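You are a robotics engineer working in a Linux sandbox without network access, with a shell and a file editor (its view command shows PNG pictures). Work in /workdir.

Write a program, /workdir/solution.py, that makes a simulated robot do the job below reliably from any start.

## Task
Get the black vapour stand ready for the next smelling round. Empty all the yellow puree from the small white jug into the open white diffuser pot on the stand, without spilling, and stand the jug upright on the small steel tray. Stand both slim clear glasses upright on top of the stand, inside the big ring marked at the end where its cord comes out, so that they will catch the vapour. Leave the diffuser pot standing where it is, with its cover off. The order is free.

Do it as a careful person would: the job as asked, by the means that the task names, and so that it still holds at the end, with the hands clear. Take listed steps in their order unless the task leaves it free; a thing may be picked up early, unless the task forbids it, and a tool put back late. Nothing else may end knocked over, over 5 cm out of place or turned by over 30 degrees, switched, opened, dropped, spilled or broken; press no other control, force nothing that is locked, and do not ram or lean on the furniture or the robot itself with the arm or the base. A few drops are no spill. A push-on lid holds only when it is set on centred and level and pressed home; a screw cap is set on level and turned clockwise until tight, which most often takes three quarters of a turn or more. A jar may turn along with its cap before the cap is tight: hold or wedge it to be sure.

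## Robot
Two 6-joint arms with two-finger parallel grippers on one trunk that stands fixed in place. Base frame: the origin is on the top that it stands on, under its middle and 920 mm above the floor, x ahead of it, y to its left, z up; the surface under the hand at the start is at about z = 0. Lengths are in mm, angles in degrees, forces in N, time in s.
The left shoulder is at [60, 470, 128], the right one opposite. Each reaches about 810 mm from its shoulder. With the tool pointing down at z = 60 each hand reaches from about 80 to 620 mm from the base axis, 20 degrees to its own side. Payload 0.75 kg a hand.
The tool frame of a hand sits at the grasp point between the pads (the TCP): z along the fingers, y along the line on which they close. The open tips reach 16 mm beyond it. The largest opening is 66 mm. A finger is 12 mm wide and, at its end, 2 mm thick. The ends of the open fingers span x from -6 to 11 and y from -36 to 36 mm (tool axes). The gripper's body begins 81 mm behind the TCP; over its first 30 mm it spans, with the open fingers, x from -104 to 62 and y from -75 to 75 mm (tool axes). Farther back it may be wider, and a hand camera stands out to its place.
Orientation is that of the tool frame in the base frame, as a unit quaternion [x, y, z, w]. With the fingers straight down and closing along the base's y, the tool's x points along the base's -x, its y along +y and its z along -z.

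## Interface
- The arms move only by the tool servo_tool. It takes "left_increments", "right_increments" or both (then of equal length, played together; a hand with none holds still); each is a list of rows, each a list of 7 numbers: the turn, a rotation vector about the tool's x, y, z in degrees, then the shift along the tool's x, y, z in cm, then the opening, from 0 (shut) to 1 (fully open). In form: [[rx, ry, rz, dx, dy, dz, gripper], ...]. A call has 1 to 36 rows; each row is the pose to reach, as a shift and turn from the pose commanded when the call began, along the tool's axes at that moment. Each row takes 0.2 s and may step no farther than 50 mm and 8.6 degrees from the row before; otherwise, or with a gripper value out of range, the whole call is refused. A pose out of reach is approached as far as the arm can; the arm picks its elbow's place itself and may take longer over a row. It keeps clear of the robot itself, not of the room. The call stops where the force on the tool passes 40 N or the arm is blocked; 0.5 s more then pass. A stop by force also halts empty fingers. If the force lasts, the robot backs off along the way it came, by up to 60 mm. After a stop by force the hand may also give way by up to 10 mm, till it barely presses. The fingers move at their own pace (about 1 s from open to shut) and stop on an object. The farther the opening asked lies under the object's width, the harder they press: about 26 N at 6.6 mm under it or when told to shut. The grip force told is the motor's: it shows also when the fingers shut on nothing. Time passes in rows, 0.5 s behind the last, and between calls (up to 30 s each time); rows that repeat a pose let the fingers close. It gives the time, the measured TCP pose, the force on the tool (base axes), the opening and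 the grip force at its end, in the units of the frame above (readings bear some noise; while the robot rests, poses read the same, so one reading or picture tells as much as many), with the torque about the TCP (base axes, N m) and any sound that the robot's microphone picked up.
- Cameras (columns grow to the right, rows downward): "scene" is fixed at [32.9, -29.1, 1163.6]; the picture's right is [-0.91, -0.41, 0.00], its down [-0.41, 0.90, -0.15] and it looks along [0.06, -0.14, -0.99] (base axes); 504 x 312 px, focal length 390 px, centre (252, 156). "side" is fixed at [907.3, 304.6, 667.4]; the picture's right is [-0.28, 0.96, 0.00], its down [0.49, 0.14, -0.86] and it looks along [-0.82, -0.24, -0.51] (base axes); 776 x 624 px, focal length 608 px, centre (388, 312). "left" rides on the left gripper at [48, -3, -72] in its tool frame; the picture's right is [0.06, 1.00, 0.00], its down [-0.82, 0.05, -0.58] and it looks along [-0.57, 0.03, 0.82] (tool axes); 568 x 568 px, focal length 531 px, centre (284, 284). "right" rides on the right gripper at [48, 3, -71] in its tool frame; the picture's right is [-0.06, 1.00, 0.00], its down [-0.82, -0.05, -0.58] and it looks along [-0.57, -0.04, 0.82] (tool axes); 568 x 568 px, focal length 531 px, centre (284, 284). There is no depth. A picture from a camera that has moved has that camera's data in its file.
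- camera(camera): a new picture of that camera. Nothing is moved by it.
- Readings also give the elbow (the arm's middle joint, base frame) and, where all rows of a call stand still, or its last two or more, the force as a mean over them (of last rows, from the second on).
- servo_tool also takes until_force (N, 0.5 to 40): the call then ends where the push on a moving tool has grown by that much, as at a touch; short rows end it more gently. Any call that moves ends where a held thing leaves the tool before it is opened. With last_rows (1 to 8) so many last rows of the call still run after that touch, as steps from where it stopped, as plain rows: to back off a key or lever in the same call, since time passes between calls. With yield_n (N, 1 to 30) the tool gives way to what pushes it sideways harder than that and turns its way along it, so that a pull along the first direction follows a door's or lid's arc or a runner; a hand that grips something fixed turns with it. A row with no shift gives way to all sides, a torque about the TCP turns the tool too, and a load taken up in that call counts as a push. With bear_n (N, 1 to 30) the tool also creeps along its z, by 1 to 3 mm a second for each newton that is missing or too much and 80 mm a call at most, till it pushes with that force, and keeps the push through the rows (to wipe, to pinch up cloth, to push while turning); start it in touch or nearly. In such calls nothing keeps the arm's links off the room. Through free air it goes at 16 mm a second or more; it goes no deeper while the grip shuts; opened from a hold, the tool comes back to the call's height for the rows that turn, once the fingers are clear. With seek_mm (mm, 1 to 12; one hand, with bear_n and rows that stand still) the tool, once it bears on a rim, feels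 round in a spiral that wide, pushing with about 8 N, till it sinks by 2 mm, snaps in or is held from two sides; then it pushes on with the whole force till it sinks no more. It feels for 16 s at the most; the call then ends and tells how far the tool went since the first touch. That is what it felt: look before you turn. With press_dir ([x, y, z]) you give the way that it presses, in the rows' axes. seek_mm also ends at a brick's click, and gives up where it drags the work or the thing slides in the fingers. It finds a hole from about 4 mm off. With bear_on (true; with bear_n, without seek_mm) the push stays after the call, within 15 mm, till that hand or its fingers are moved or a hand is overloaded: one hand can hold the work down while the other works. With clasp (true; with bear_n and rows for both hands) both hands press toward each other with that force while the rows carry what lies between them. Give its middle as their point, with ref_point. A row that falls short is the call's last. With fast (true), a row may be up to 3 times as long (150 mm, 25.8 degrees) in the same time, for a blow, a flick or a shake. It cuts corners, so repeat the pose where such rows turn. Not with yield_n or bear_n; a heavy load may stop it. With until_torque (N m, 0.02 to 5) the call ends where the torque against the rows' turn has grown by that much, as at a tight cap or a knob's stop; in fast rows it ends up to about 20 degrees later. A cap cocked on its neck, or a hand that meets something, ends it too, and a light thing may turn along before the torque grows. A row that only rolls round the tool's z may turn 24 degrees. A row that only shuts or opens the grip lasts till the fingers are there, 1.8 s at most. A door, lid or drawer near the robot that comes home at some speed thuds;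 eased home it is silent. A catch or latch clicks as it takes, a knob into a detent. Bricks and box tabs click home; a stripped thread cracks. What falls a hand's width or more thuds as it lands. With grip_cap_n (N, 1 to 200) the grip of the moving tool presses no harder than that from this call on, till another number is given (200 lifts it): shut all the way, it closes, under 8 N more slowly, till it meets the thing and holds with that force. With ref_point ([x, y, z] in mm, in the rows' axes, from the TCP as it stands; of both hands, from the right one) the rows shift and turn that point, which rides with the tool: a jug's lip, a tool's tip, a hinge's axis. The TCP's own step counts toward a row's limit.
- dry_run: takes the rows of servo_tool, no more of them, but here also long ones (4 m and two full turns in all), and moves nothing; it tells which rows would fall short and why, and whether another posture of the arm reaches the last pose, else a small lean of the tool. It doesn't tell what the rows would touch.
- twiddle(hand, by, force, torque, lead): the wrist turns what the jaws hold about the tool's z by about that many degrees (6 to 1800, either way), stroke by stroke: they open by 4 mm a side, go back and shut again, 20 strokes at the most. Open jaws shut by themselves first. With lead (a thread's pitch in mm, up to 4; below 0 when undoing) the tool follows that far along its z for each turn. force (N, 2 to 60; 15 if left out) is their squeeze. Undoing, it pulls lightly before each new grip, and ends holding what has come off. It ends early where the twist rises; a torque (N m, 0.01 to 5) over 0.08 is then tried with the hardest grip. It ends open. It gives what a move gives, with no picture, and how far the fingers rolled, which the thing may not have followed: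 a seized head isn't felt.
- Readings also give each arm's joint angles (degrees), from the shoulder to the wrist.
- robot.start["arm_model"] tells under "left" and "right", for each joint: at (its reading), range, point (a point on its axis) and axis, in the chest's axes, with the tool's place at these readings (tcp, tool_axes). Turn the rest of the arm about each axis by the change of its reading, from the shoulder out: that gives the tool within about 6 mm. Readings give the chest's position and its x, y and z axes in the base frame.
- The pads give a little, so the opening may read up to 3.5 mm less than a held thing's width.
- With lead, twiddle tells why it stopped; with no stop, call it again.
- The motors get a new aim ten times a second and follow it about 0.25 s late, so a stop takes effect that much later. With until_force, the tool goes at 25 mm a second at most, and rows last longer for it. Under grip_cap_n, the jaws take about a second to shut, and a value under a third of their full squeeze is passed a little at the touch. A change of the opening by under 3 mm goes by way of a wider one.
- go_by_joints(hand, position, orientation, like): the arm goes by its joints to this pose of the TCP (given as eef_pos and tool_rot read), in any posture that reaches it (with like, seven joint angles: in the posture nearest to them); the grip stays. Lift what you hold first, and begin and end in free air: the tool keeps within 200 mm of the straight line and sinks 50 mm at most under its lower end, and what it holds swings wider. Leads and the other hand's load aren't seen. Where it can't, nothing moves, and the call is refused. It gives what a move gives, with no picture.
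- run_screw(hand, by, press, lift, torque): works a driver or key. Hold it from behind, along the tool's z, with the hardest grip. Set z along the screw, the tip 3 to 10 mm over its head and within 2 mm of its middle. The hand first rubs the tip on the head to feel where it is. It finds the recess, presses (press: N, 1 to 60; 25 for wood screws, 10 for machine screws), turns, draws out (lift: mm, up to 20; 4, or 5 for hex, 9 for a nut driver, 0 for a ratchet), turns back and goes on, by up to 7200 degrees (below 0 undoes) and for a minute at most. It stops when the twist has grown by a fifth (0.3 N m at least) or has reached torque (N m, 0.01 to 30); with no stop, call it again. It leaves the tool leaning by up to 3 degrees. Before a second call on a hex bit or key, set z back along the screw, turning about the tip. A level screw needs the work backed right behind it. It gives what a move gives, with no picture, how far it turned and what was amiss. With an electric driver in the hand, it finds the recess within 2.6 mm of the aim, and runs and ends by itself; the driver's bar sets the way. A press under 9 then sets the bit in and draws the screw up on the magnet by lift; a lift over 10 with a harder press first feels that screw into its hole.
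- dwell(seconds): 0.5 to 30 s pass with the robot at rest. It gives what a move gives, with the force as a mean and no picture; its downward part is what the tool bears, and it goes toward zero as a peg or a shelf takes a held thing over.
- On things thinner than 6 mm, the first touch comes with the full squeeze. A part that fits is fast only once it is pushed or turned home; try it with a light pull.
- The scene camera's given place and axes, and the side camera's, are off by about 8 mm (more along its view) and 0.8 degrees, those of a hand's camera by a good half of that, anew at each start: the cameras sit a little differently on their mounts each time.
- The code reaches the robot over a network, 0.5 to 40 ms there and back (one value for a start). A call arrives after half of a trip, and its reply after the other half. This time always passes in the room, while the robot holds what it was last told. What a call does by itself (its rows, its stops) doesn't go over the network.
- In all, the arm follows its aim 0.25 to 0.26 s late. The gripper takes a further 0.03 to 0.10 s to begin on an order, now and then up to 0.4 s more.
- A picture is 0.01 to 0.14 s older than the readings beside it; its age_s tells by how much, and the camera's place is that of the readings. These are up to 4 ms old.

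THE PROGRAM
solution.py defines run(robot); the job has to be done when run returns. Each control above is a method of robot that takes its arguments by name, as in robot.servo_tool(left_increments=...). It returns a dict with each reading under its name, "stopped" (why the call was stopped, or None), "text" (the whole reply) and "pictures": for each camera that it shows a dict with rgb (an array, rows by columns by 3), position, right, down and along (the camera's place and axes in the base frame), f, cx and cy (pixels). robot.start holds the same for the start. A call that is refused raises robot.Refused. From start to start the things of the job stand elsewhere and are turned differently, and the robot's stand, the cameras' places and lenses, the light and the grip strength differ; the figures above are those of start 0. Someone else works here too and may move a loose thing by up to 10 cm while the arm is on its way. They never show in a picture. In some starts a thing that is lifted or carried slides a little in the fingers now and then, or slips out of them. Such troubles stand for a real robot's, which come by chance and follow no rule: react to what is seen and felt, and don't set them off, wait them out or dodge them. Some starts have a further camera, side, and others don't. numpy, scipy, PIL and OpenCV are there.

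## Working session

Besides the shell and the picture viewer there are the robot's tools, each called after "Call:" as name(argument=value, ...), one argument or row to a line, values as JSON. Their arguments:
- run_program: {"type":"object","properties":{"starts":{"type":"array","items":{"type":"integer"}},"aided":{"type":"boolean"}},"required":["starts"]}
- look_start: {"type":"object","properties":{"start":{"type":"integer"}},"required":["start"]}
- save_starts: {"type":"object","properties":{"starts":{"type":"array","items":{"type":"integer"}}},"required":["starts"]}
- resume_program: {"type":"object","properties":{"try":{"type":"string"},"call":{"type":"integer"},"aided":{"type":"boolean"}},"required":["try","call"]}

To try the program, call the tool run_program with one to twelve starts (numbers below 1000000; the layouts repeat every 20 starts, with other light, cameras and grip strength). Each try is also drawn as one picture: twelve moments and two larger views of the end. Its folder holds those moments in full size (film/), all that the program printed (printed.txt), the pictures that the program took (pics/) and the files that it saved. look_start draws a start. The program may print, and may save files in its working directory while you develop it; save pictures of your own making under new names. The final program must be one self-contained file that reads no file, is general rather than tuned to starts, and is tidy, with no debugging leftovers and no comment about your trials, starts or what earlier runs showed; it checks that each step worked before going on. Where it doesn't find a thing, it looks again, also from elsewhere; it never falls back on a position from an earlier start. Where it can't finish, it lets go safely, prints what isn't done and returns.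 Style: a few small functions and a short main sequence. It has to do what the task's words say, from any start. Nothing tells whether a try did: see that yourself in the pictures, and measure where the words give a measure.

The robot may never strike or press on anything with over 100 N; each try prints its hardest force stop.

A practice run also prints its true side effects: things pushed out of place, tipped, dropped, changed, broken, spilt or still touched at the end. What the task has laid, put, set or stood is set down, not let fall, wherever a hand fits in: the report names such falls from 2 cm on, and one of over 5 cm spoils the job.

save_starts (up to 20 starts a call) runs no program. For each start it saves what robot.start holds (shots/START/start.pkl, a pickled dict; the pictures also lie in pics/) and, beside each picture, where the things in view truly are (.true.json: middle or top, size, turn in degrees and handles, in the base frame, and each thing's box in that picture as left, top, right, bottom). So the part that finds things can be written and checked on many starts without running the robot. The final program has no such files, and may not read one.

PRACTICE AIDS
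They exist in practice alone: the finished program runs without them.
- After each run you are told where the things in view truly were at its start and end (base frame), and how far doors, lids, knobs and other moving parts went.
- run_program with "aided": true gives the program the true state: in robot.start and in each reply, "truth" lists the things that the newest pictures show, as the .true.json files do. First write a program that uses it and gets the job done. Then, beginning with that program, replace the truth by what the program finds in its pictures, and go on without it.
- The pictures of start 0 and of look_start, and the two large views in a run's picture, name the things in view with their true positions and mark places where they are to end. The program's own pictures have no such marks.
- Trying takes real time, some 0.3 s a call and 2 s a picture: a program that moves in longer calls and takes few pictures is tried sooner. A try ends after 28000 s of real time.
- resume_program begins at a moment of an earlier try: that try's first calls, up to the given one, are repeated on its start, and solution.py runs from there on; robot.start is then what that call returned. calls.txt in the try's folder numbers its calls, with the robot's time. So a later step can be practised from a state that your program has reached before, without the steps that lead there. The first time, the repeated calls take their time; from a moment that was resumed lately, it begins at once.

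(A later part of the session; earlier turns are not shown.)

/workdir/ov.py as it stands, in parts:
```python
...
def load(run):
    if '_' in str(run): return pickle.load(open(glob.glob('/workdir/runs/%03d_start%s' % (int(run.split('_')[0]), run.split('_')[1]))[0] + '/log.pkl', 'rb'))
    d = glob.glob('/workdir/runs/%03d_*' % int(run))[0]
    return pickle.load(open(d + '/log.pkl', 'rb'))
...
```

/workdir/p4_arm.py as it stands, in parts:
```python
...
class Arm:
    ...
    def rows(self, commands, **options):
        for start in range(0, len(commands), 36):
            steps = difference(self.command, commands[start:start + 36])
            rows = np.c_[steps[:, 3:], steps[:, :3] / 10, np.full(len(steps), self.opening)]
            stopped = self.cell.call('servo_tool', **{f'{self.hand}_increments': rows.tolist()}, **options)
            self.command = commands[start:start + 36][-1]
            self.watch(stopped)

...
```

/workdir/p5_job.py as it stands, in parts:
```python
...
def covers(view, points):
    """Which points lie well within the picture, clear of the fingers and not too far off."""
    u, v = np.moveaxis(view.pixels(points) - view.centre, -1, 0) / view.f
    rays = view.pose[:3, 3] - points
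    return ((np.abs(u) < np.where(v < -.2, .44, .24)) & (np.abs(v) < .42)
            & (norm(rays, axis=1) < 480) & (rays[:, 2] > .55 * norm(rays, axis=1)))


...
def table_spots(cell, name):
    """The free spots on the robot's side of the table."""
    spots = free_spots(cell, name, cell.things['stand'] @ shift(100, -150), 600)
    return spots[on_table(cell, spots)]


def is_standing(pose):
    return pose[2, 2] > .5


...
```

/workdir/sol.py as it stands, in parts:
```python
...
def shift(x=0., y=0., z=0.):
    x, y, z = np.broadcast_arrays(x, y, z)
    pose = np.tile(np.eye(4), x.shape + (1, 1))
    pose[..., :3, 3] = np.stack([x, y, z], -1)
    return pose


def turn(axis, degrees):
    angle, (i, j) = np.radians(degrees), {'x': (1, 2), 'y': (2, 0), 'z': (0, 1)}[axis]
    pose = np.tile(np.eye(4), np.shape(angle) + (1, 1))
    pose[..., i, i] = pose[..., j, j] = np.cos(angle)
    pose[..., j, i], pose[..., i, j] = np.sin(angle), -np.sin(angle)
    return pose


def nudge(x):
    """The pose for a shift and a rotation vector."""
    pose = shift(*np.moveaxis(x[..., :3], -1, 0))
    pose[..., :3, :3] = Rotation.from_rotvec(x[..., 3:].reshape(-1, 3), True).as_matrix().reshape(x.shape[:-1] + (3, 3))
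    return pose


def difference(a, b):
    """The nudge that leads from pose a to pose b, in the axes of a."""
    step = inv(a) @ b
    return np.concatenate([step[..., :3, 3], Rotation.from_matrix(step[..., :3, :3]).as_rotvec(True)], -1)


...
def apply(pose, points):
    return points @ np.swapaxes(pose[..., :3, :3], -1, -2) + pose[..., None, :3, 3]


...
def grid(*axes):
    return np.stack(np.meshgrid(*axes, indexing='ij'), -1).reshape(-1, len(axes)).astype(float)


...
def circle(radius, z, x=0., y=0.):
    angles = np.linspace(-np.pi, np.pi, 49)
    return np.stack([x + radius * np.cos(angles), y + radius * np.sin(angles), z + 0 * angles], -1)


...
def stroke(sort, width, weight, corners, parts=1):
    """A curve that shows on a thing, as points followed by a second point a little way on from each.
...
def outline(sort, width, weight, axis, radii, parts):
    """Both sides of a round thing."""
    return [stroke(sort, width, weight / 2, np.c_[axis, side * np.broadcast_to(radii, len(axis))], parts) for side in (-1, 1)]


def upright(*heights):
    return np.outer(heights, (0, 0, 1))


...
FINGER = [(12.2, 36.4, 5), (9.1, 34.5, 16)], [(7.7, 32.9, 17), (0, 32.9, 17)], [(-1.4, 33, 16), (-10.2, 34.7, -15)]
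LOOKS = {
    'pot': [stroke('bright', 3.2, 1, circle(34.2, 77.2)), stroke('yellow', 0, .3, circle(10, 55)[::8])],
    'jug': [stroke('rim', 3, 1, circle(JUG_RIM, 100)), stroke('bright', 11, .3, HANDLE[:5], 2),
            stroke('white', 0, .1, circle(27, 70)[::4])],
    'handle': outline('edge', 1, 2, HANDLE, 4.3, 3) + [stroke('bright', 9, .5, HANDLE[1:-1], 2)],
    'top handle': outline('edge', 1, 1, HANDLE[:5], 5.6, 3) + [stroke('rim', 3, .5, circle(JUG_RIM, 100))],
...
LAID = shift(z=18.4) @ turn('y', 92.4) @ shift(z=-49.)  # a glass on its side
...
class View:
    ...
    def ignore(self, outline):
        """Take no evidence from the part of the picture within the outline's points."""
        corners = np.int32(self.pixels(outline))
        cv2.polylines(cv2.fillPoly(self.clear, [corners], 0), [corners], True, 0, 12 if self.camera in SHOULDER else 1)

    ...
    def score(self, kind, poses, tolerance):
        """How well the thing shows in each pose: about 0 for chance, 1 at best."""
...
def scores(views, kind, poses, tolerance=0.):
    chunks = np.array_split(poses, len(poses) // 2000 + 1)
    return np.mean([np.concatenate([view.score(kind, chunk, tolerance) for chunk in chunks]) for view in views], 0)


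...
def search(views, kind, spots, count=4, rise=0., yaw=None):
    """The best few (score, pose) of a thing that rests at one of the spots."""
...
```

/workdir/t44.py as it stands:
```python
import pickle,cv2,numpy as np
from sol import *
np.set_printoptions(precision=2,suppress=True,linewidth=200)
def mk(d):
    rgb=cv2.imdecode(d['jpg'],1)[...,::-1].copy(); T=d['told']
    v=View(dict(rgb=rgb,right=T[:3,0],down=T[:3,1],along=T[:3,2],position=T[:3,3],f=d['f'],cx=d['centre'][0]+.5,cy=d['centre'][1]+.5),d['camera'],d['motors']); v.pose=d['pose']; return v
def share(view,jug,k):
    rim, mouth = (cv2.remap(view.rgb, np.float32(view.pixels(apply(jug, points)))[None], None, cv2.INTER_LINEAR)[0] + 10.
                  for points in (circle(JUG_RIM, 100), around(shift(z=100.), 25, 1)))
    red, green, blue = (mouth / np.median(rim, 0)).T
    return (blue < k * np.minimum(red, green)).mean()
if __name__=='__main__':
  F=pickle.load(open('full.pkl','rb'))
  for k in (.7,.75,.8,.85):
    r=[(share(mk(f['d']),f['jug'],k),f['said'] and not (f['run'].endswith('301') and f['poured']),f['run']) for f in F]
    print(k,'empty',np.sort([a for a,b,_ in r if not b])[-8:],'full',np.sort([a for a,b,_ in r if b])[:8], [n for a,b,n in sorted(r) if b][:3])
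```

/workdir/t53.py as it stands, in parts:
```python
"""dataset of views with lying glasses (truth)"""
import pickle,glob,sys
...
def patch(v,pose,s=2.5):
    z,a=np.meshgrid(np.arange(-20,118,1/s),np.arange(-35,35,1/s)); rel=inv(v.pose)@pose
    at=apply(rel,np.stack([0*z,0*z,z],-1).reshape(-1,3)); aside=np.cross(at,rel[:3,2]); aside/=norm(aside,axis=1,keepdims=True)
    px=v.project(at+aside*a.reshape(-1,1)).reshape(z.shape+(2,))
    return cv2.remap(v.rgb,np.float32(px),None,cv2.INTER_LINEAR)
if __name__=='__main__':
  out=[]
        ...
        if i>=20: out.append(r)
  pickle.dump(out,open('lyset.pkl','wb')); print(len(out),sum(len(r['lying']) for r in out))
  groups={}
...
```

View /workdir/v/ly.png

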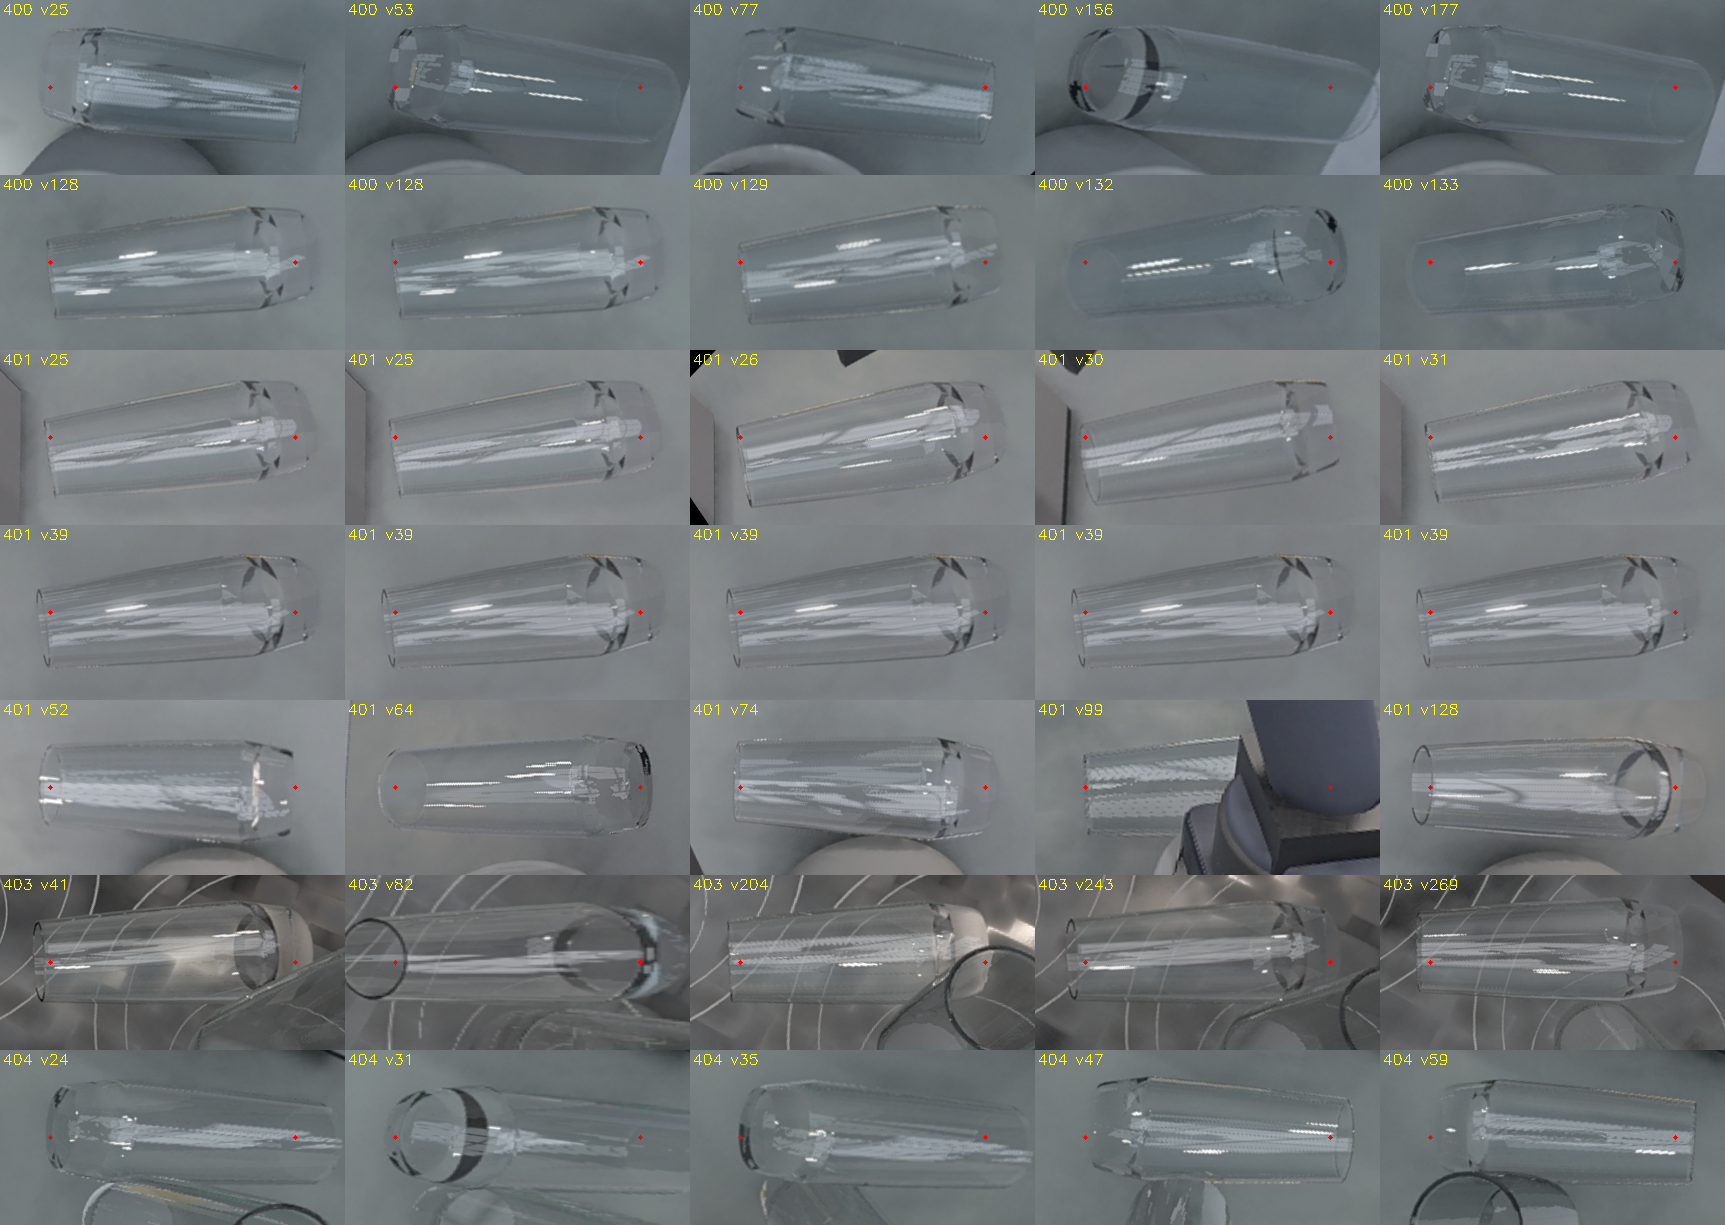

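View /workdir/v/ly2.png

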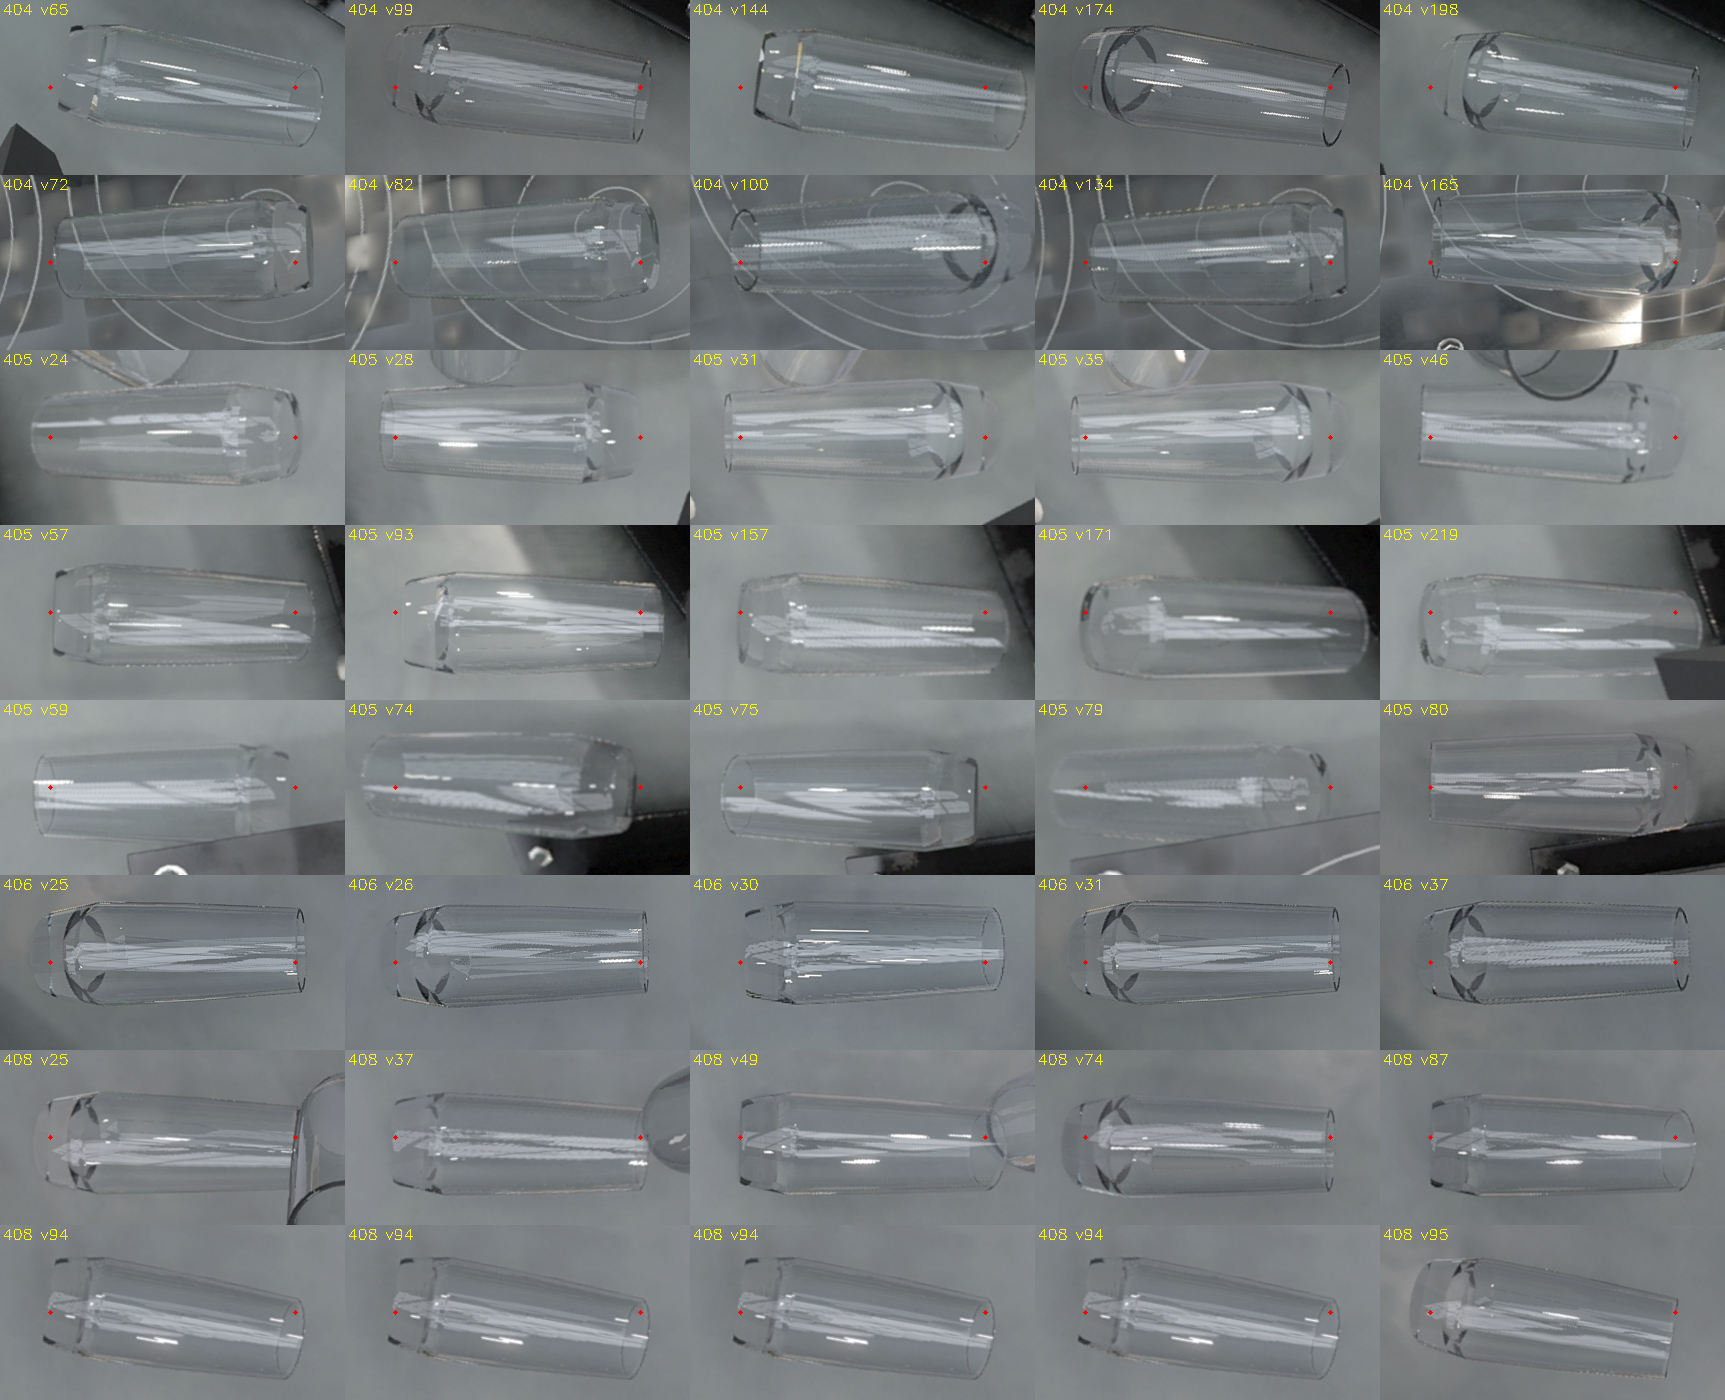

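```bash
cd /workdir && cat > t54.py <<'EOF'
"""labels: joint fit per instance"""
import pickle
from t53 import *
D=pickle.load(open('lyset.pkl','rb'))
def mkv(r):
    v=mk(r); finger = np.vstack([(36, 46, -50), *FINGER, (-24.4, 37.4, -65), (0, 90, -65)])+(0,(r['width'] or 66)/2-33,0)
    for side in (-1,1): v.ignore(apply(r['tool'],finger*(1,side,1)))
    return v
if __name__=='__main__':
  groups={}
  for r in D:
    for j,P in enumerate(r['lying']): groups.setdefault((r['run'],tuple(P[:2,3].round())),[]).append((r,j))
  flip={0:0,1:1,2:1,3:1,4:1,5:1,6:0,7:0,8:1,9:1,10:0,11:1,12:0,13:0,14:0}; rows=[]
  for n,(key,g) in enumerate(groups.items()):
    sub=[g[i] for i in np.unique(np.linspace(0,len(g)-1,10).astype(int))]; views=[mkv(r) for r,_ in sub]
    P=g[0][0]['lying'][g[0][1]]@inv(LAID)@turn('z',180.*flip[n])
    cand=P@nudge(grid([0],np.arange(-2,2.1,1),[0],[0],[0],np.arange(-11,11.1,.5)))@LAID
    s=scores(views,'lying glass',cand,.5); Q=cand[s.argmax()]
    print(n,key,difference(P,Q@inv(LAID)),'%.2f'%s.max(), np.array([v.score('lying glass',Q[None],.5)[0] for v in views]))
    for r,j in g: r['lying'][j]=Q
    ims=[]
    for j in np.linspace(0,len(g)-1,5).astype(int):
        r=g[j][0]; im=np.ascontiguousarray((255*(patch(mk(r),Q,2)[...,::-1]/255.)**.7).astype(np.uint8))
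        for z,a in ((0,16.3),(18,19.6),(58,18),(98,16.5)):
            for sg in (-1,1): cv2.circle(im,(int((z+20)*2),int(70+sg*a*2)),1,(0,0,255),-1)
        ims.append(im[15:-15])
    rows.append(np.hstack(ims))
  cv2.imwrite('v/ly.png',np.vstack(rows)); pickle.dump(D,open('lyset2.pkl','wb'))
EOF
python3 t54.py
```

```text
0 ('053_start400', (np.float64(31.0), np.float64(-69.0))) [-0.  1.  0.  0.  0. -7.] 0.48 [0.47 0.54 0.46 0.48 0.46 0.49 0.44 0.48 0.49 0.46]
1 ('053_start400', (np.float64(27.0), np.float64(135.0))) [ 0.  1.  0.  0. -0.  7.] 0.51 [0.53 0.42 0.55 0.53]
2 ('053_start401', (np.float64(83.0), np.float64(356.0))) [ 0.   2.   0.   0.  -0.   7.5] 0.48 [0.47 0.47 0.51 0.45]
3 ('053_start401', (np.float64(-29.0), np.float64(260.0))) [ 0.  -0.   0.   0.  -0.   7.5] 0.51 [0.51]
4 ('053_start401', (np.float64(-58.0), np.float64(88.0))) [-0.   1.   0.   0.   0.   0.5] 0.48 [0.54 0.49 0.51 0.54 0.41 0.55 0.5  0.2  0.54 0.53]
5 ('053_start403', (np.float64(266.0), np.float64(196.0))) [ 0.  -2.   0.   0.   0.   0.5] 0.40 [0.55 0.42 0.6  0.36 0.41 0.25 0.35 0.46 0.31 0.36]
6 ('053_start404', (np.float64(107.0), np.float64(62.0))) [ 0.   1.   0.   0.   0.  -3.5] 0.44 [0.5  0.41 0.47 0.47 0.5  0.44 0.39 0.43 0.44 0.4 ]
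7 ('053_start404', (np.float64(108.0), np.float64(63.0))) [ -0.    0.    0.    0.    0.  -10.5] 0.38 [0.32 0.41 0.28 0.49 0.42 0.44 0.29 0.39 0.4  0.41]
8 ('053_start404', (np.float64(262.0), np.float64(169.0))) [-0.  -2.   0.  -0.   0.   2.5] 0.32 [0.41 0.38 0.41 0.27 0.38 0.22 0.25 0.39 0.21 0.28]
9 ('053_start405', (np.float64(150.0), np.float64(55.0))) [-0. -2.  0. -0.  0.  0.] 0.45 [0.44 0.52 0.43 0.43 0.42 0.52 0.38 0.44 0.46 0.44]
10 ('053_start405', (np.float64(80.0), np.float64(143.0))) [-0.  -2.   0.   0.   0.   0.5] 0.39 [0.45 0.41 0.45 0.41 0.45 0.42 0.42 0.4  0.37 0.14]
11 ('053_start405', (np.float64(152.0), np.float64(-71.0))) [ 0.   1.   0.  -0.   0.   4.5] 0.37 [0.34 0.36 0.27 0.41 0.45]
12 ('053_start406', (np.float64(97.0), np.float64(167.0))) [ 0.   2.   0.   0.   0.  -1.5] 0.42 [0.47 0.38 0.43 0.42 0.29 0.52]
13 ('053_start408', (np.float64(58.0), np.float64(146.0))) [ 0.  -2.   0.   0.   0.   0.5] 0.44 [0.44 0.43 0.35 0.38 0.38 0.49 0.43 0.51 0.45 0.51]
14 ('053_start408', (np.float64(39.0), np.float64(187.0))) [ 0.  -2.   0.  -0.   0.  -8.5] 0.49 [0.51 0.46]
```

View /workdir/v/ly.png

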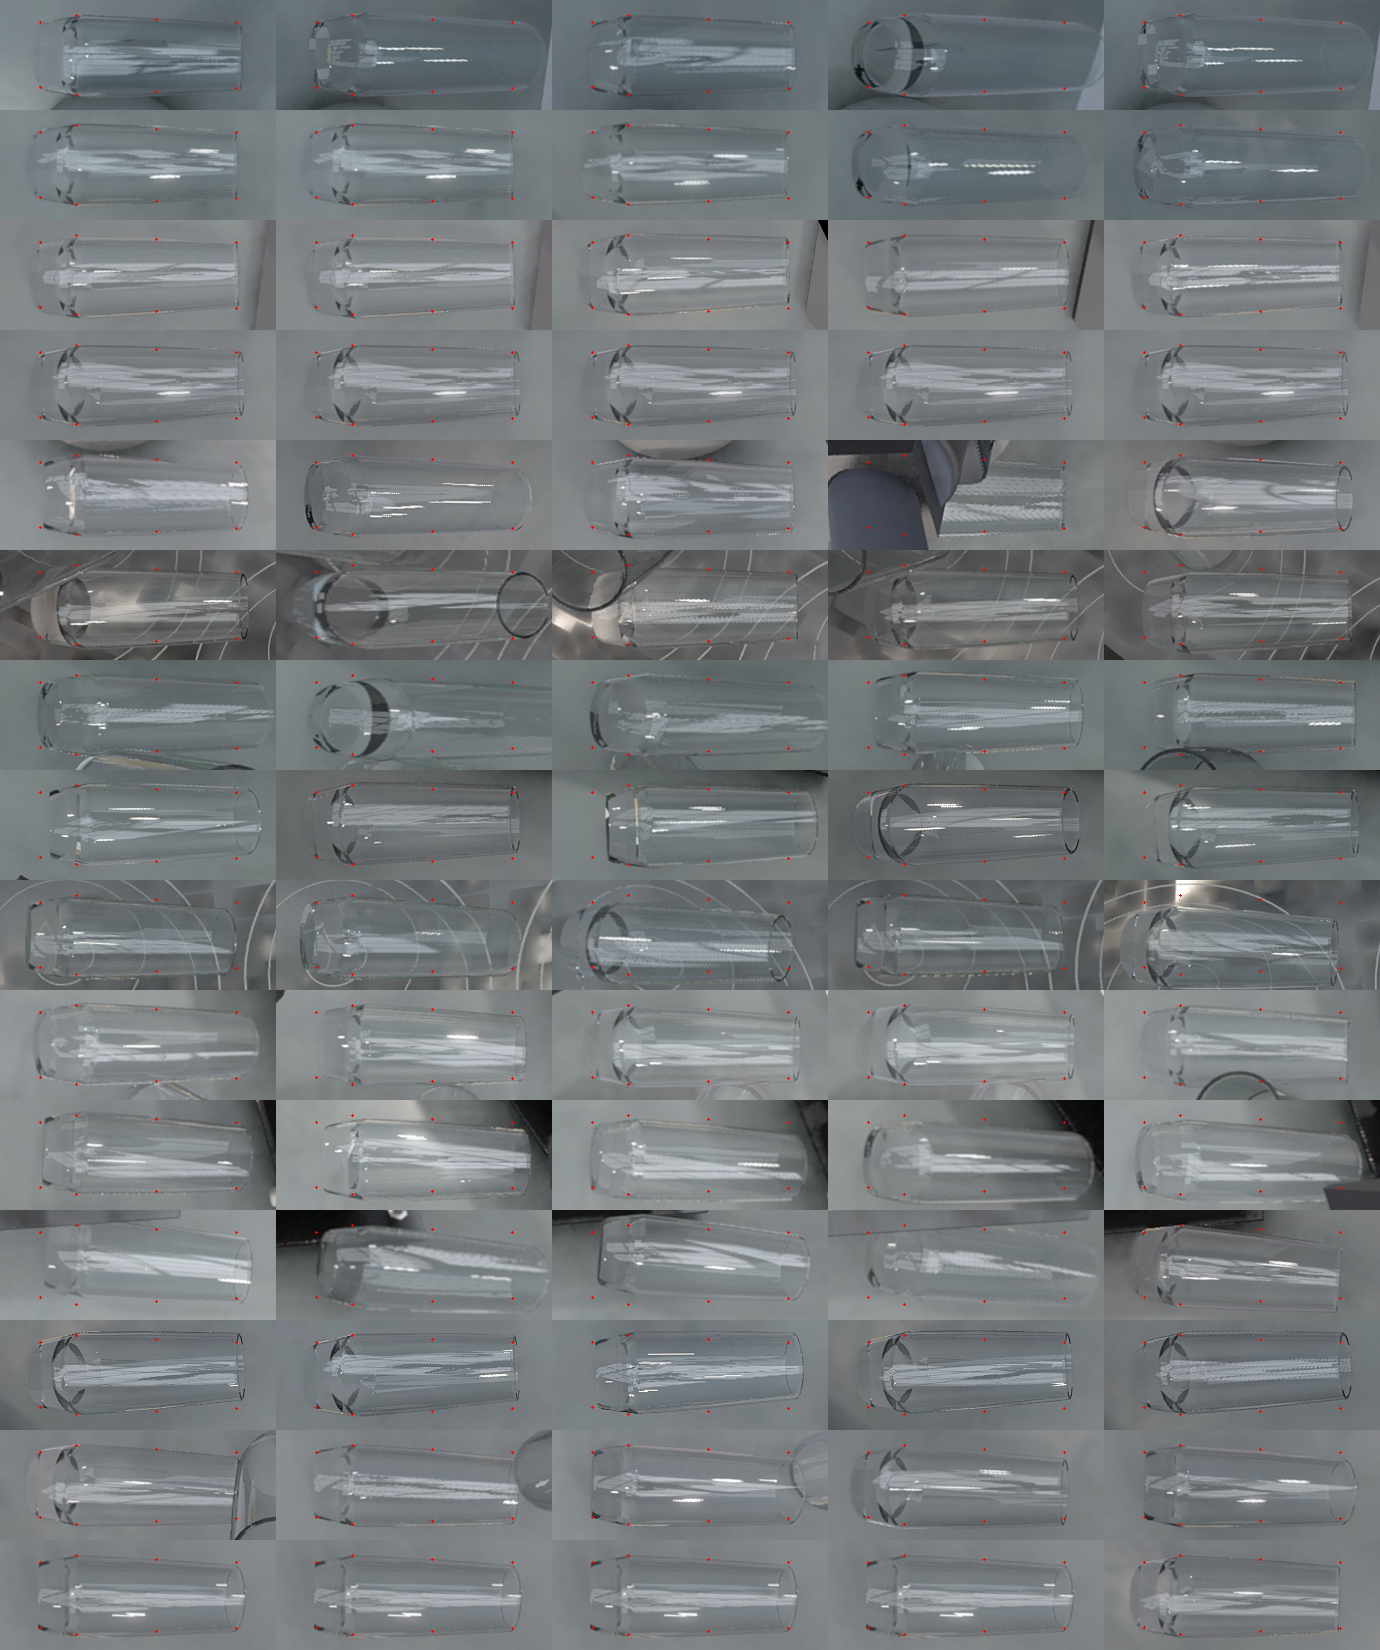

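```bash
cd /workdir && cat > t55.py <<'EOF'
"""candidates and features for the lying glass"""
import pickle,sys,multiprocessing as mp,sol
from t54 import mkv
from t53 import *
cv2.setNumThreads(1)
def bar(z,r): return np.array([(0,0,z,-r),(0,0,z,r)],float)
F={}
for s,w in (('edge',1),('line',1),('edge',3),('edge',7)): F['side %s %g'%(s,w)]=outline(s,w,1,upright(97,18),(16.5,19.6),16)
for s,w in (('edge',1),('line',1),('dark',2)): F['taper %s %g'%(s,w)]=outline(s,w,1,upright(17,1),(19.6,16.3),5)
for s,w in (('bright',22),('bright',14),('bright',8),('edge',1.5)): F['axis %s %g'%(s,w)]=[stroke(s,w,1,upright(92,18),12)]
F['axis foot']=[stroke('bright',8,1,upright(16,2),4)]
for r in (3,6,10): F['streak %d'%r]=outline('edge',1.5,1,upright(92,22),r,12)
for s,w in (('dark',1.3),('edge',1)): F['mouth %s %g'%(s,w)]=[stroke(s,w,1,circle(16.3,98))]
F['base edge']=[stroke('edge',1.5,1,circle(16,0))]; F['base dark']=[stroke('dark',2.5,1,circle(15.6,.5))]
for z,r in ((12,15),(15,15),(18,15),(15,17.5),(18,18)):
    for s,w in (('dark',3),('edge',1.5)): F['floor %d %g %s'%(z,r,s)]=[stroke(s,w,1,circle(r,z))]
for nm,zs in (('mouth',(106,130)),('base',(-8,-32))):
    F['beyond %s axis'%nm]=[stroke('bright',14,1,upright(*zs),5)]
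    F['beyond %s axis fine'%nm]=outline('edge',1.5,1,upright(*zs),3,5)
    F['beyond %s sides'%nm]=outline('edge',2,1,upright(*zs),18,5)
F['outside']=outline('edge',2,1,upright(97,18),(23,26),10)
F['outside coarse']=outline('edge',7,1,upright(97,18),(26,29),10)
def feats(v,poses,tol=.5):
    out=[]
    for k,l in F.items():
        sol.LOOKS['x glass']=l; out.append(v.score('x glass',poses,tol))
    return np.array(out).T
class C:
    def without(s,*n): return {k:v for k,v in s.things.items() if k not in n}
def spots_of(r,v):
    c=C(); c.things={k:p for k,p in r['things'].items() if 'glass' not in k or is_standing(p)}
    if 'tray' not in c.things: return []
    spots=table_spots(c,'x glass'); spots=spots[covers(v,spots+(0,0,20))]
    if len(spots)<10: return []
    return spots[np.unique((spots - spots[0] + .5) // 6, axis=0, return_index=True)[1]]
def one(r):
    v=mkv(r); spots=spots_of(r,v)
    if not len(spots): return None
    found=search([v],'lying glass',spots,6); pos=[]
    for P in r['lying']:
        cand=P@inv(LAID)@nudge(grid([0,2,4],np.arange(-4,4.1,.7),[0],[0],[0],np.arange(-3,3.1,1)))@LAID
        pos.append(cand[v.score('lying glass',cand,.5).argmax()])
    alt=[P@inv(LAID)@shift(dx,dy)@turn('z',a)@LAID for P in pos for dx in(-24,-16,-10,0,10,16,24) for a in(0,180) for dy in (0,) if a or dx]
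    poses=np.array(pos+alt+[p for _,p in found])
    return dict(run=r['run'],k=r['k'],pos=pos,n=(len(pos),len(alt)),poses=poses,X=feats(v,poses),old=v.score('lying glass',poses,.5))
def pick():
    D=pickle.load(open('lyset2.pkl','rb')); groups={}
    for r in D: groups.setdefault((r['run'],)+tuple(tuple(P[:2,3].round()) for P in r['lying']),[]).append(r)
    return [g[i] for key,g in groups.items() for i in np.unique(np.linspace(0,len(g)-1,14 if len(key)>1 else 18).astype(int))]
if __name__=='__main__':
    S=pick(); print(len(S))
    with mp.Pool(2) as p: R=[x for x in p.map(one,S,4) if x]
    pickle.dump((list(F),R),open('lyfeat.pkl','wb')); print(len(R))
EOF
time python3 t55.py
```

```text
277
277
real	5m26.799s
user	10m37.215s
sys	0m3.578s
```

```bash
cd /workdir && ls -la lyfeat.pkl && cat > t56.py <<'EOF'
import pickle,numpy as np
from sol import *
np.set_printoptions(precision=2,suppress=True,linewidth=200)
names,R=pickle.load(open('lyfeat.pkl','rb'))
def mid(p): return (p@inv(LAID))[...,:3,3]
POS,ALT,NEG=[],[],[]
for r in R:
    a,b=r['n']; X=r['X']; r['neg']=[]
    for i in range(a): POS.append((X[i],r['old'][i],r['run'])); ALT.append((X[i],X[a+i*13:a+(i+1)*13],r['old'][i],r['old'][a+i*13:a+(i+1)*13]))
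    for j in range(a+b,len(X)):
        if all(norm(mid(r['poses'][j])-mid(p))>60 for p in r['pos']): NEG.append((X[j],r['old'][j],r['run'],r['k'],r['poses'][j]))
P=np.array([p[0] for p in POS]); N=np.array([p[0] for p in NEG]); po=np.array([p[1] for p in POS]); no=np.array([p[1] for p in NEG])
if __name__=='__main__':
  print(len(P),len(N)); print('old pos pct',np.percentile(po,[2,5,10,25,50,75]),'neg',np.percentile(no,[50,90,95,99,100]))
  print('old: best alt wins',np.mean([a[3].max()>a[2] for a in ALT]))
  hard=N[no>np.percentile(no,80)]
  for k,n in enumerate(names):
    flips=np.array([a[1][[1,3,5,6,8,10,12],k].mean() for a in ALT]); sh=np.array([a[1][[0,2,4,7,9,11],k].mean() for a in ALT])
    print('%-26s pos %.2f±%.2f  neg %.2f±%.2f hard %.2f  flip %.2f shift %.2f'%(n,P[:,k].mean(),P[:,k].std(),N[:,k].mean(),N[:,k].std(),hard[:,k].mean(),flips.mean(),sh.mean()))
EOF
python3 t56.py
```

```text
-rw-r--r-- 1 agent agent 1719091 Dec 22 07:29 lyfeat.pkl
153 1175
old pos pct [0.32 0.37 0.43 0.48 0.52 0.55] neg [0.32 0.44 0.48 0.55 0.65]
old: best alt wins 0.2679738562091503
side edge 1                pos 0.61±0.09  neg 0.40±0.16 hard 0.55  flip 0.47 shift 0.52
side line 1                pos 0.34±0.12  neg 0.14±0.09 hard 0.22  flip 0.28 shift 0.29
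side edge 3                pos 0.48±0.11  neg 0.36±0.18 hard 0.49  flip 0.40 shift 0.43
side edge 7                pos 0.34±0.13  neg 0.28±0.22 hard 0.40  flip 0.30 shift 0.32
taper edge 1               pos 0.55±0.14  neg 0.43±0.25 hard 0.54  flip 0.32 shift 0.36
taper line 1               pos 0.48±0.14  neg 0.31±0.17 hard 0.40  flip 0.17 shift 0.20
taper dark 2               pos 0.28±0.18  neg 0.18±0.16 hard 0.21  flip 0.08 shift 0.10
axis bright 22             pos 0.66±0.18  neg 0.23±0.25 hard 0.44  flip 0.60 shift 0.60
axis bright 14             pos 0.66±0.19  neg 0.27±0.23 hard 0.50  flip 0.60 shift 0.61
axis bright 8              pos 0.46±0.23  neg 0.18±0.17 hard 0.28  flip 0.41 shift 0.42
axis edge 1.5              pos 0.61±0.14  neg 0.21±0.21 hard 0.30  flip 0.54 shift 0.55
axis foot                  pos 0.30±0.29  neg 0.12±0.24 hard 0.20  flip 0.31 shift 0.23
streak 3                   pos 0.65±0.12  neg 0.23±0.20 hard 0.34  flip 0.55 shift 0.57
streak 6                   pos 0.61±0.13  neg 0.25±0.19 hard 0.37  flip 0.52 shift 0.54
streak 10                  pos 0.46±0.14  neg 0.27±0.18 hard 0.38  flip 0.40 shift 0.41
mouth dark 1.3             pos 0.14±0.11  neg 0.04±0.04 hard 0.06  flip 0.07 shift 0.04
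mouth edge 1               pos 0.34±0.18  neg 0.13±0.13 hard 0.18  flip 0.21 shift 0.09
base edge                  pos 0.38±0.16  neg 0.40±0.19 hard 0.44  flip 0.09 shift 0.16
base dark                  pos 0.13±0.10  neg 0.15±0.13 hard 0.18  flip 0.04 shift 0.06
floor 12 15 dark           pos 0.18±0.18  neg 0.06±0.06 hard 0.08  flip 0.03 shift 0.05
floor 12 15 edge           pos 0.32±0.16  neg 0.19±0.16 hard 0.20  flip 0.06 shift 0.11
floor 15 15 dark           pos 0.15±0.17  neg 0.06±0.06 hard 0.08  flip 0.04 shift 0.05
floor 15 15 edge           pos 0.34±0.17  neg 0.18±0.16 hard 0.20  flip 0.05 shift 0.11
floor 18 15 dark           pos 0.07±0.09  neg 0.06±0.06 hard 0.08  flip 0.03 shift 0.06
floor 18 15 edge           pos 0.25±0.18  neg 0.17±0.16 hard 0.18  flip 0.03 shift 0.10
floor 15 17.5 dark         pos 0.14±0.09  neg 0.06±0.06 hard 0.09  flip 0.03 shift 0.05
floor 15 17.5 edge         pos 0.32±0.15  neg 0.19±0.16 hard 0.20  flip 0.06 shift 0.12
floor 18 18 dark           pos 0.13±0.09  neg 0.06±0.06 hard 0.08  flip 0.02 shift 0.05
floor 18 18 edge           pos 0.24±0.13  neg 0.18±0.16 hard 0.19  flip 0.05 shift 0.12
beyond mouth axis          pos 0.02±0.10  neg 0.05±0.18 hard 0.09  flip 0.09 shift 0.16
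beyond mouth axis fine     pos 0.07±0.17  neg 0.14±0.22 hard 0.19  flip 0.08 shift 0.17
beyond mouth sides         pos 0.08±0.20  neg 0.18±0.23 hard 0.26  flip 0.15 shift 0.16
beyond base axis           pos 0.01±0.11  neg 0.04±0.21 hard 0.07  flip 0.13 shift 0.11
beyond base axis fine      pos 0.06±0.13  neg 0.17±0.24 hard 0.22  flip 0.16 shift 0.08
beyond base sides          pos 0.09±0.13  neg 0.20±0.24 hard 0.27  flip 0.13 shift 0.16
outside                    pos 0.15±0.10  neg 0.22±0.16 hard 0.29  flip 0.17 shift 0.14
outside coarse             pos 0.18±0.17  neg 0.19±0.21 hard 0.24  flip 0.21 shift 0.17
```

```bash
cd /workdir && cat > t57.py <<'EOF'
from t56 import *
from scipy.optimize import minimize
Dlt=np.array([a[0]-a[1] for a in ALT])
def train(cols,neg_ok=False,l2=.002):
    def f(x):
        w,b=x[:-1],x[-1]
        return np.logaddexp(0,-(P[:,cols]@w-b)).mean()+2*np.logaddexp(0,N[:,cols]@w-b).mean()+.7*np.log(1+np.exp(-Dlt[...,cols]@w).sum(1)).mean()+l2*(w@w)/5
    r=minimize(f,np.r_[np.ones(len(cols)),1],bounds=[(None if neg_ok else 0,None)]*len(cols)+[(None,None)]); return r.fun,r.x
def report(cols,w):
    w=np.array(w,float); w=w/w[w>0].sum(); p,n=P[:,cols]@w,N[:,cols]@w; d=Dlt[...,cols]@w
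    print('   pos',np.percentile(p,[2,5,10,25,50,75]),'neg',np.percentile(n,[50,90,95,99,100]),'flip wins %.2f shift wins %.2f'%((d[:,[1,3,5,6,8,10,12]].min(1)<0).mean(),(d[:,[0,2,4,7,9,11]].min(1)<0).mean()))
if __name__=='__main__':
  for neg_ok in (False,True):
    cols=[]
    for _ in range(9):
        k=min((k for k in range(len(names)) if k not in cols),key=lambda k:train(cols+[k],neg_ok)[0]); cols.append(k)
        loss,x=train(cols,neg_ok); print(names[k],'%.3f'%loss,x); report(cols,x[:-1])
EOF
python3 t57.py
```

```text
streak 3 2.343 [12.24  6.55]
   pos [0.35 0.44 0.51 0.61 0.68 0.73] neg [0.21 0.51 0.59 0.7  0.78] flip wins 0.70 shift wins 0.54
taper line 1 1.376 [12.5   9.56 10.51]
   pos [0.39 0.42 0.47 0.52 0.59 0.65] neg [0.26 0.45 0.5  0.6  0.71] flip wins 0.07 shift wins 0.22
side edge 1 1.103 [10.91  8.24 11.3  15.44]
   pos [0.44 0.48 0.51 0.55 0.59 0.64] neg [0.31 0.48 0.52 0.59 0.67] flip wins 0.02 shift wins 0.11
floor 15 17.5 edge 0.972 [10.52  8.03  9.21  4.24 15.  ]
   pos [0.42 0.44 0.47 0.52 0.55 0.6 ] neg [0.29 0.44 0.48 0.55 0.63] flip wins 0.01 shift wins 0.08
mouth edge 1 0.898 [10.08  7.16  8.52  4.15  3.86 14.88]
   pos [0.4  0.43 0.45 0.49 0.54 0.58] neg [0.27 0.4  0.44 0.51 0.6 ] flip wins 0.03 shift wins 0.08
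axis bright 22 0.851 [ 8.26  7.19  8.39  4.04  3.69  3.07 15.25]
   pos [0.38 0.42 0.45 0.5  0.54 0.59] neg [0.27 0.4  0.43 0.5  0.61] flip wins 0.02 shift wins 0.09
base edge 0.801 [ 8.19  6.02  7.89  4.34  3.32  3.2   3.1  15.77]
   pos [0.39 0.42 0.45 0.49 0.53 0.57] neg [0.28 0.39 0.43 0.5  0.6 ] flip wins 0.03 shift wins 0.08
axis edge 1.5 0.762 [ 5.98  6.    8.14  4.37  3.33  2.92  3.3   4.16 16.77]
   pos [0.41 0.43 0.45 0.49 0.52 0.57] neg [0.27 0.39 0.43 0.51 0.59] flip wins 0.02 shift wins 0.08
axis bright 8 0.746 [ 5.32  6.21  7.83  4.48  3.42  2.47  3.23  4.2   2.17 16.89]
   pos [0.4  0.43 0.44 0.48 0.52 0.55] neg [0.27 0.38 0.42 0.5  0.57] flip wins 0.02 shift wins 0.07
streak 3 2.343 [12.24  6.55]
   pos [0.35 0.44 0.51 0.61 0.68 0.73] neg [0.21 0.51 0.59 0.7  0.78] flip wins 0.70 shift wins 0.54
taper line 1 1.376 [12.5   9.56 10.51]
   pos [0.39 0.42 0.47 0.52 0.59 0.65] neg [0.26 0.45 0.5  0.6  0.71] flip wins 0.07 shift wins 0.22
side edge 1 1.103 [10.91  8.24 11.3  15.44]
   pos [0.44 0.48 0.51 0.55 0.59 0.64] neg [0.31 0.48 0.52 0.59 0.67] flip wins 0.02 shift wins 0.11
floor 15 17.5 edge 0.972 [10.52  8.03  9.21  4.24 15.  ]
   pos [0.42 0.44 0.47 0.52 0.55 0.6 ] neg [0.29 0.44 0.48 0.55 0.63] flip wins 0.01 shift wins 0.08
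mouth edge 1 0.898 [10.08  7.16  8.52  4.15  3.86 14.88]
   pos [0.4  0.43 0.45 0.49 0.54 0.58] neg [0.27 0.4  0.44 0.51 0.6 ] flip wins 0.03 shift wins 0.08
axis bright 22 0.851 [ 8.26  7.19  8.39  4.04  3.69  3.07 15.25]
   pos [0.38 0.42 0.45 0.5  0.54 0.59] neg [0.27 0.4  0.43 0.5  0.61] flip wins 0.02 shift wins 0.09
base edge 0.801 [ 8.19  6.02  7.89  4.34  3.32  3.2   3.1  15.77]
   pos [0.39 0.42 0.45 0.49 0.53 0.57] neg [0.28 0.39 0.43 0.5  0.6 ] flip wins 0.03 shift wins 0.08
axis edge 1.5 0.762 [ 5.98  6.    8.14  4.37  3.33  2.92  3.3   4.16 16.77]
   pos [0.41 0.43 0.45 0.49 0.52 0.57] neg [0.27 0.39 0.43 0.51 0.59] flip wins 0.02 shift wins 0.08
axis bright 8 0.746 [ 5.32  6.21  7.83  4.48  3.42  2.47  3.23  4.2   2.17 16.89]
   pos [0.4  0.43 0.44 0.48 0.52 0.55] neg [0.27 0.38 0.42 0.5  0.57] flip wins 0.02 shift wins 0.07
```

```bash
cd /workdir && cat > t58.py <<'EOF'
from t57 import *
from t53 import patch,mk,cv2
W={'streak 3':6,'axis edge 1.5':4,'taper line 1':6,'side edge 1':8,'floor 15 17.5 edge':4,'mouth edge 1':3.3,'axis bright 22':3,'base edge':3.3}
cols=[names.index(k) for k in W]; w=np.array(list(W.values())); w=w/w.sum(); n=N[:,cols]@w
D={(r['run'],r['k']):r for r in pickle.load(open('lyset2.pkl','rb'))}; ims=[]
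for i in np.argsort(-n)[:36]:
    _,_,run,k,pose=NEG[i]; im=np.ascontiguousarray((255*(patch(mk(D[run,k]),pose,2)[...,::-1]/255.)**.7).astype(np.uint8))
    cv2.putText(im,'%s v%d %.2f z%.0f'%(run[9:],k,n[i],mid(pose)[2]),(2,14),0,.5,(0,255,255),1); ims.append(im)
cv2.imwrite('v/ly.png',np.vstack([np.hstack(ims[i:i+6]) for i in range(0,36,6)]))
EOF
python3 t58.py
```

```text
(no output)
```

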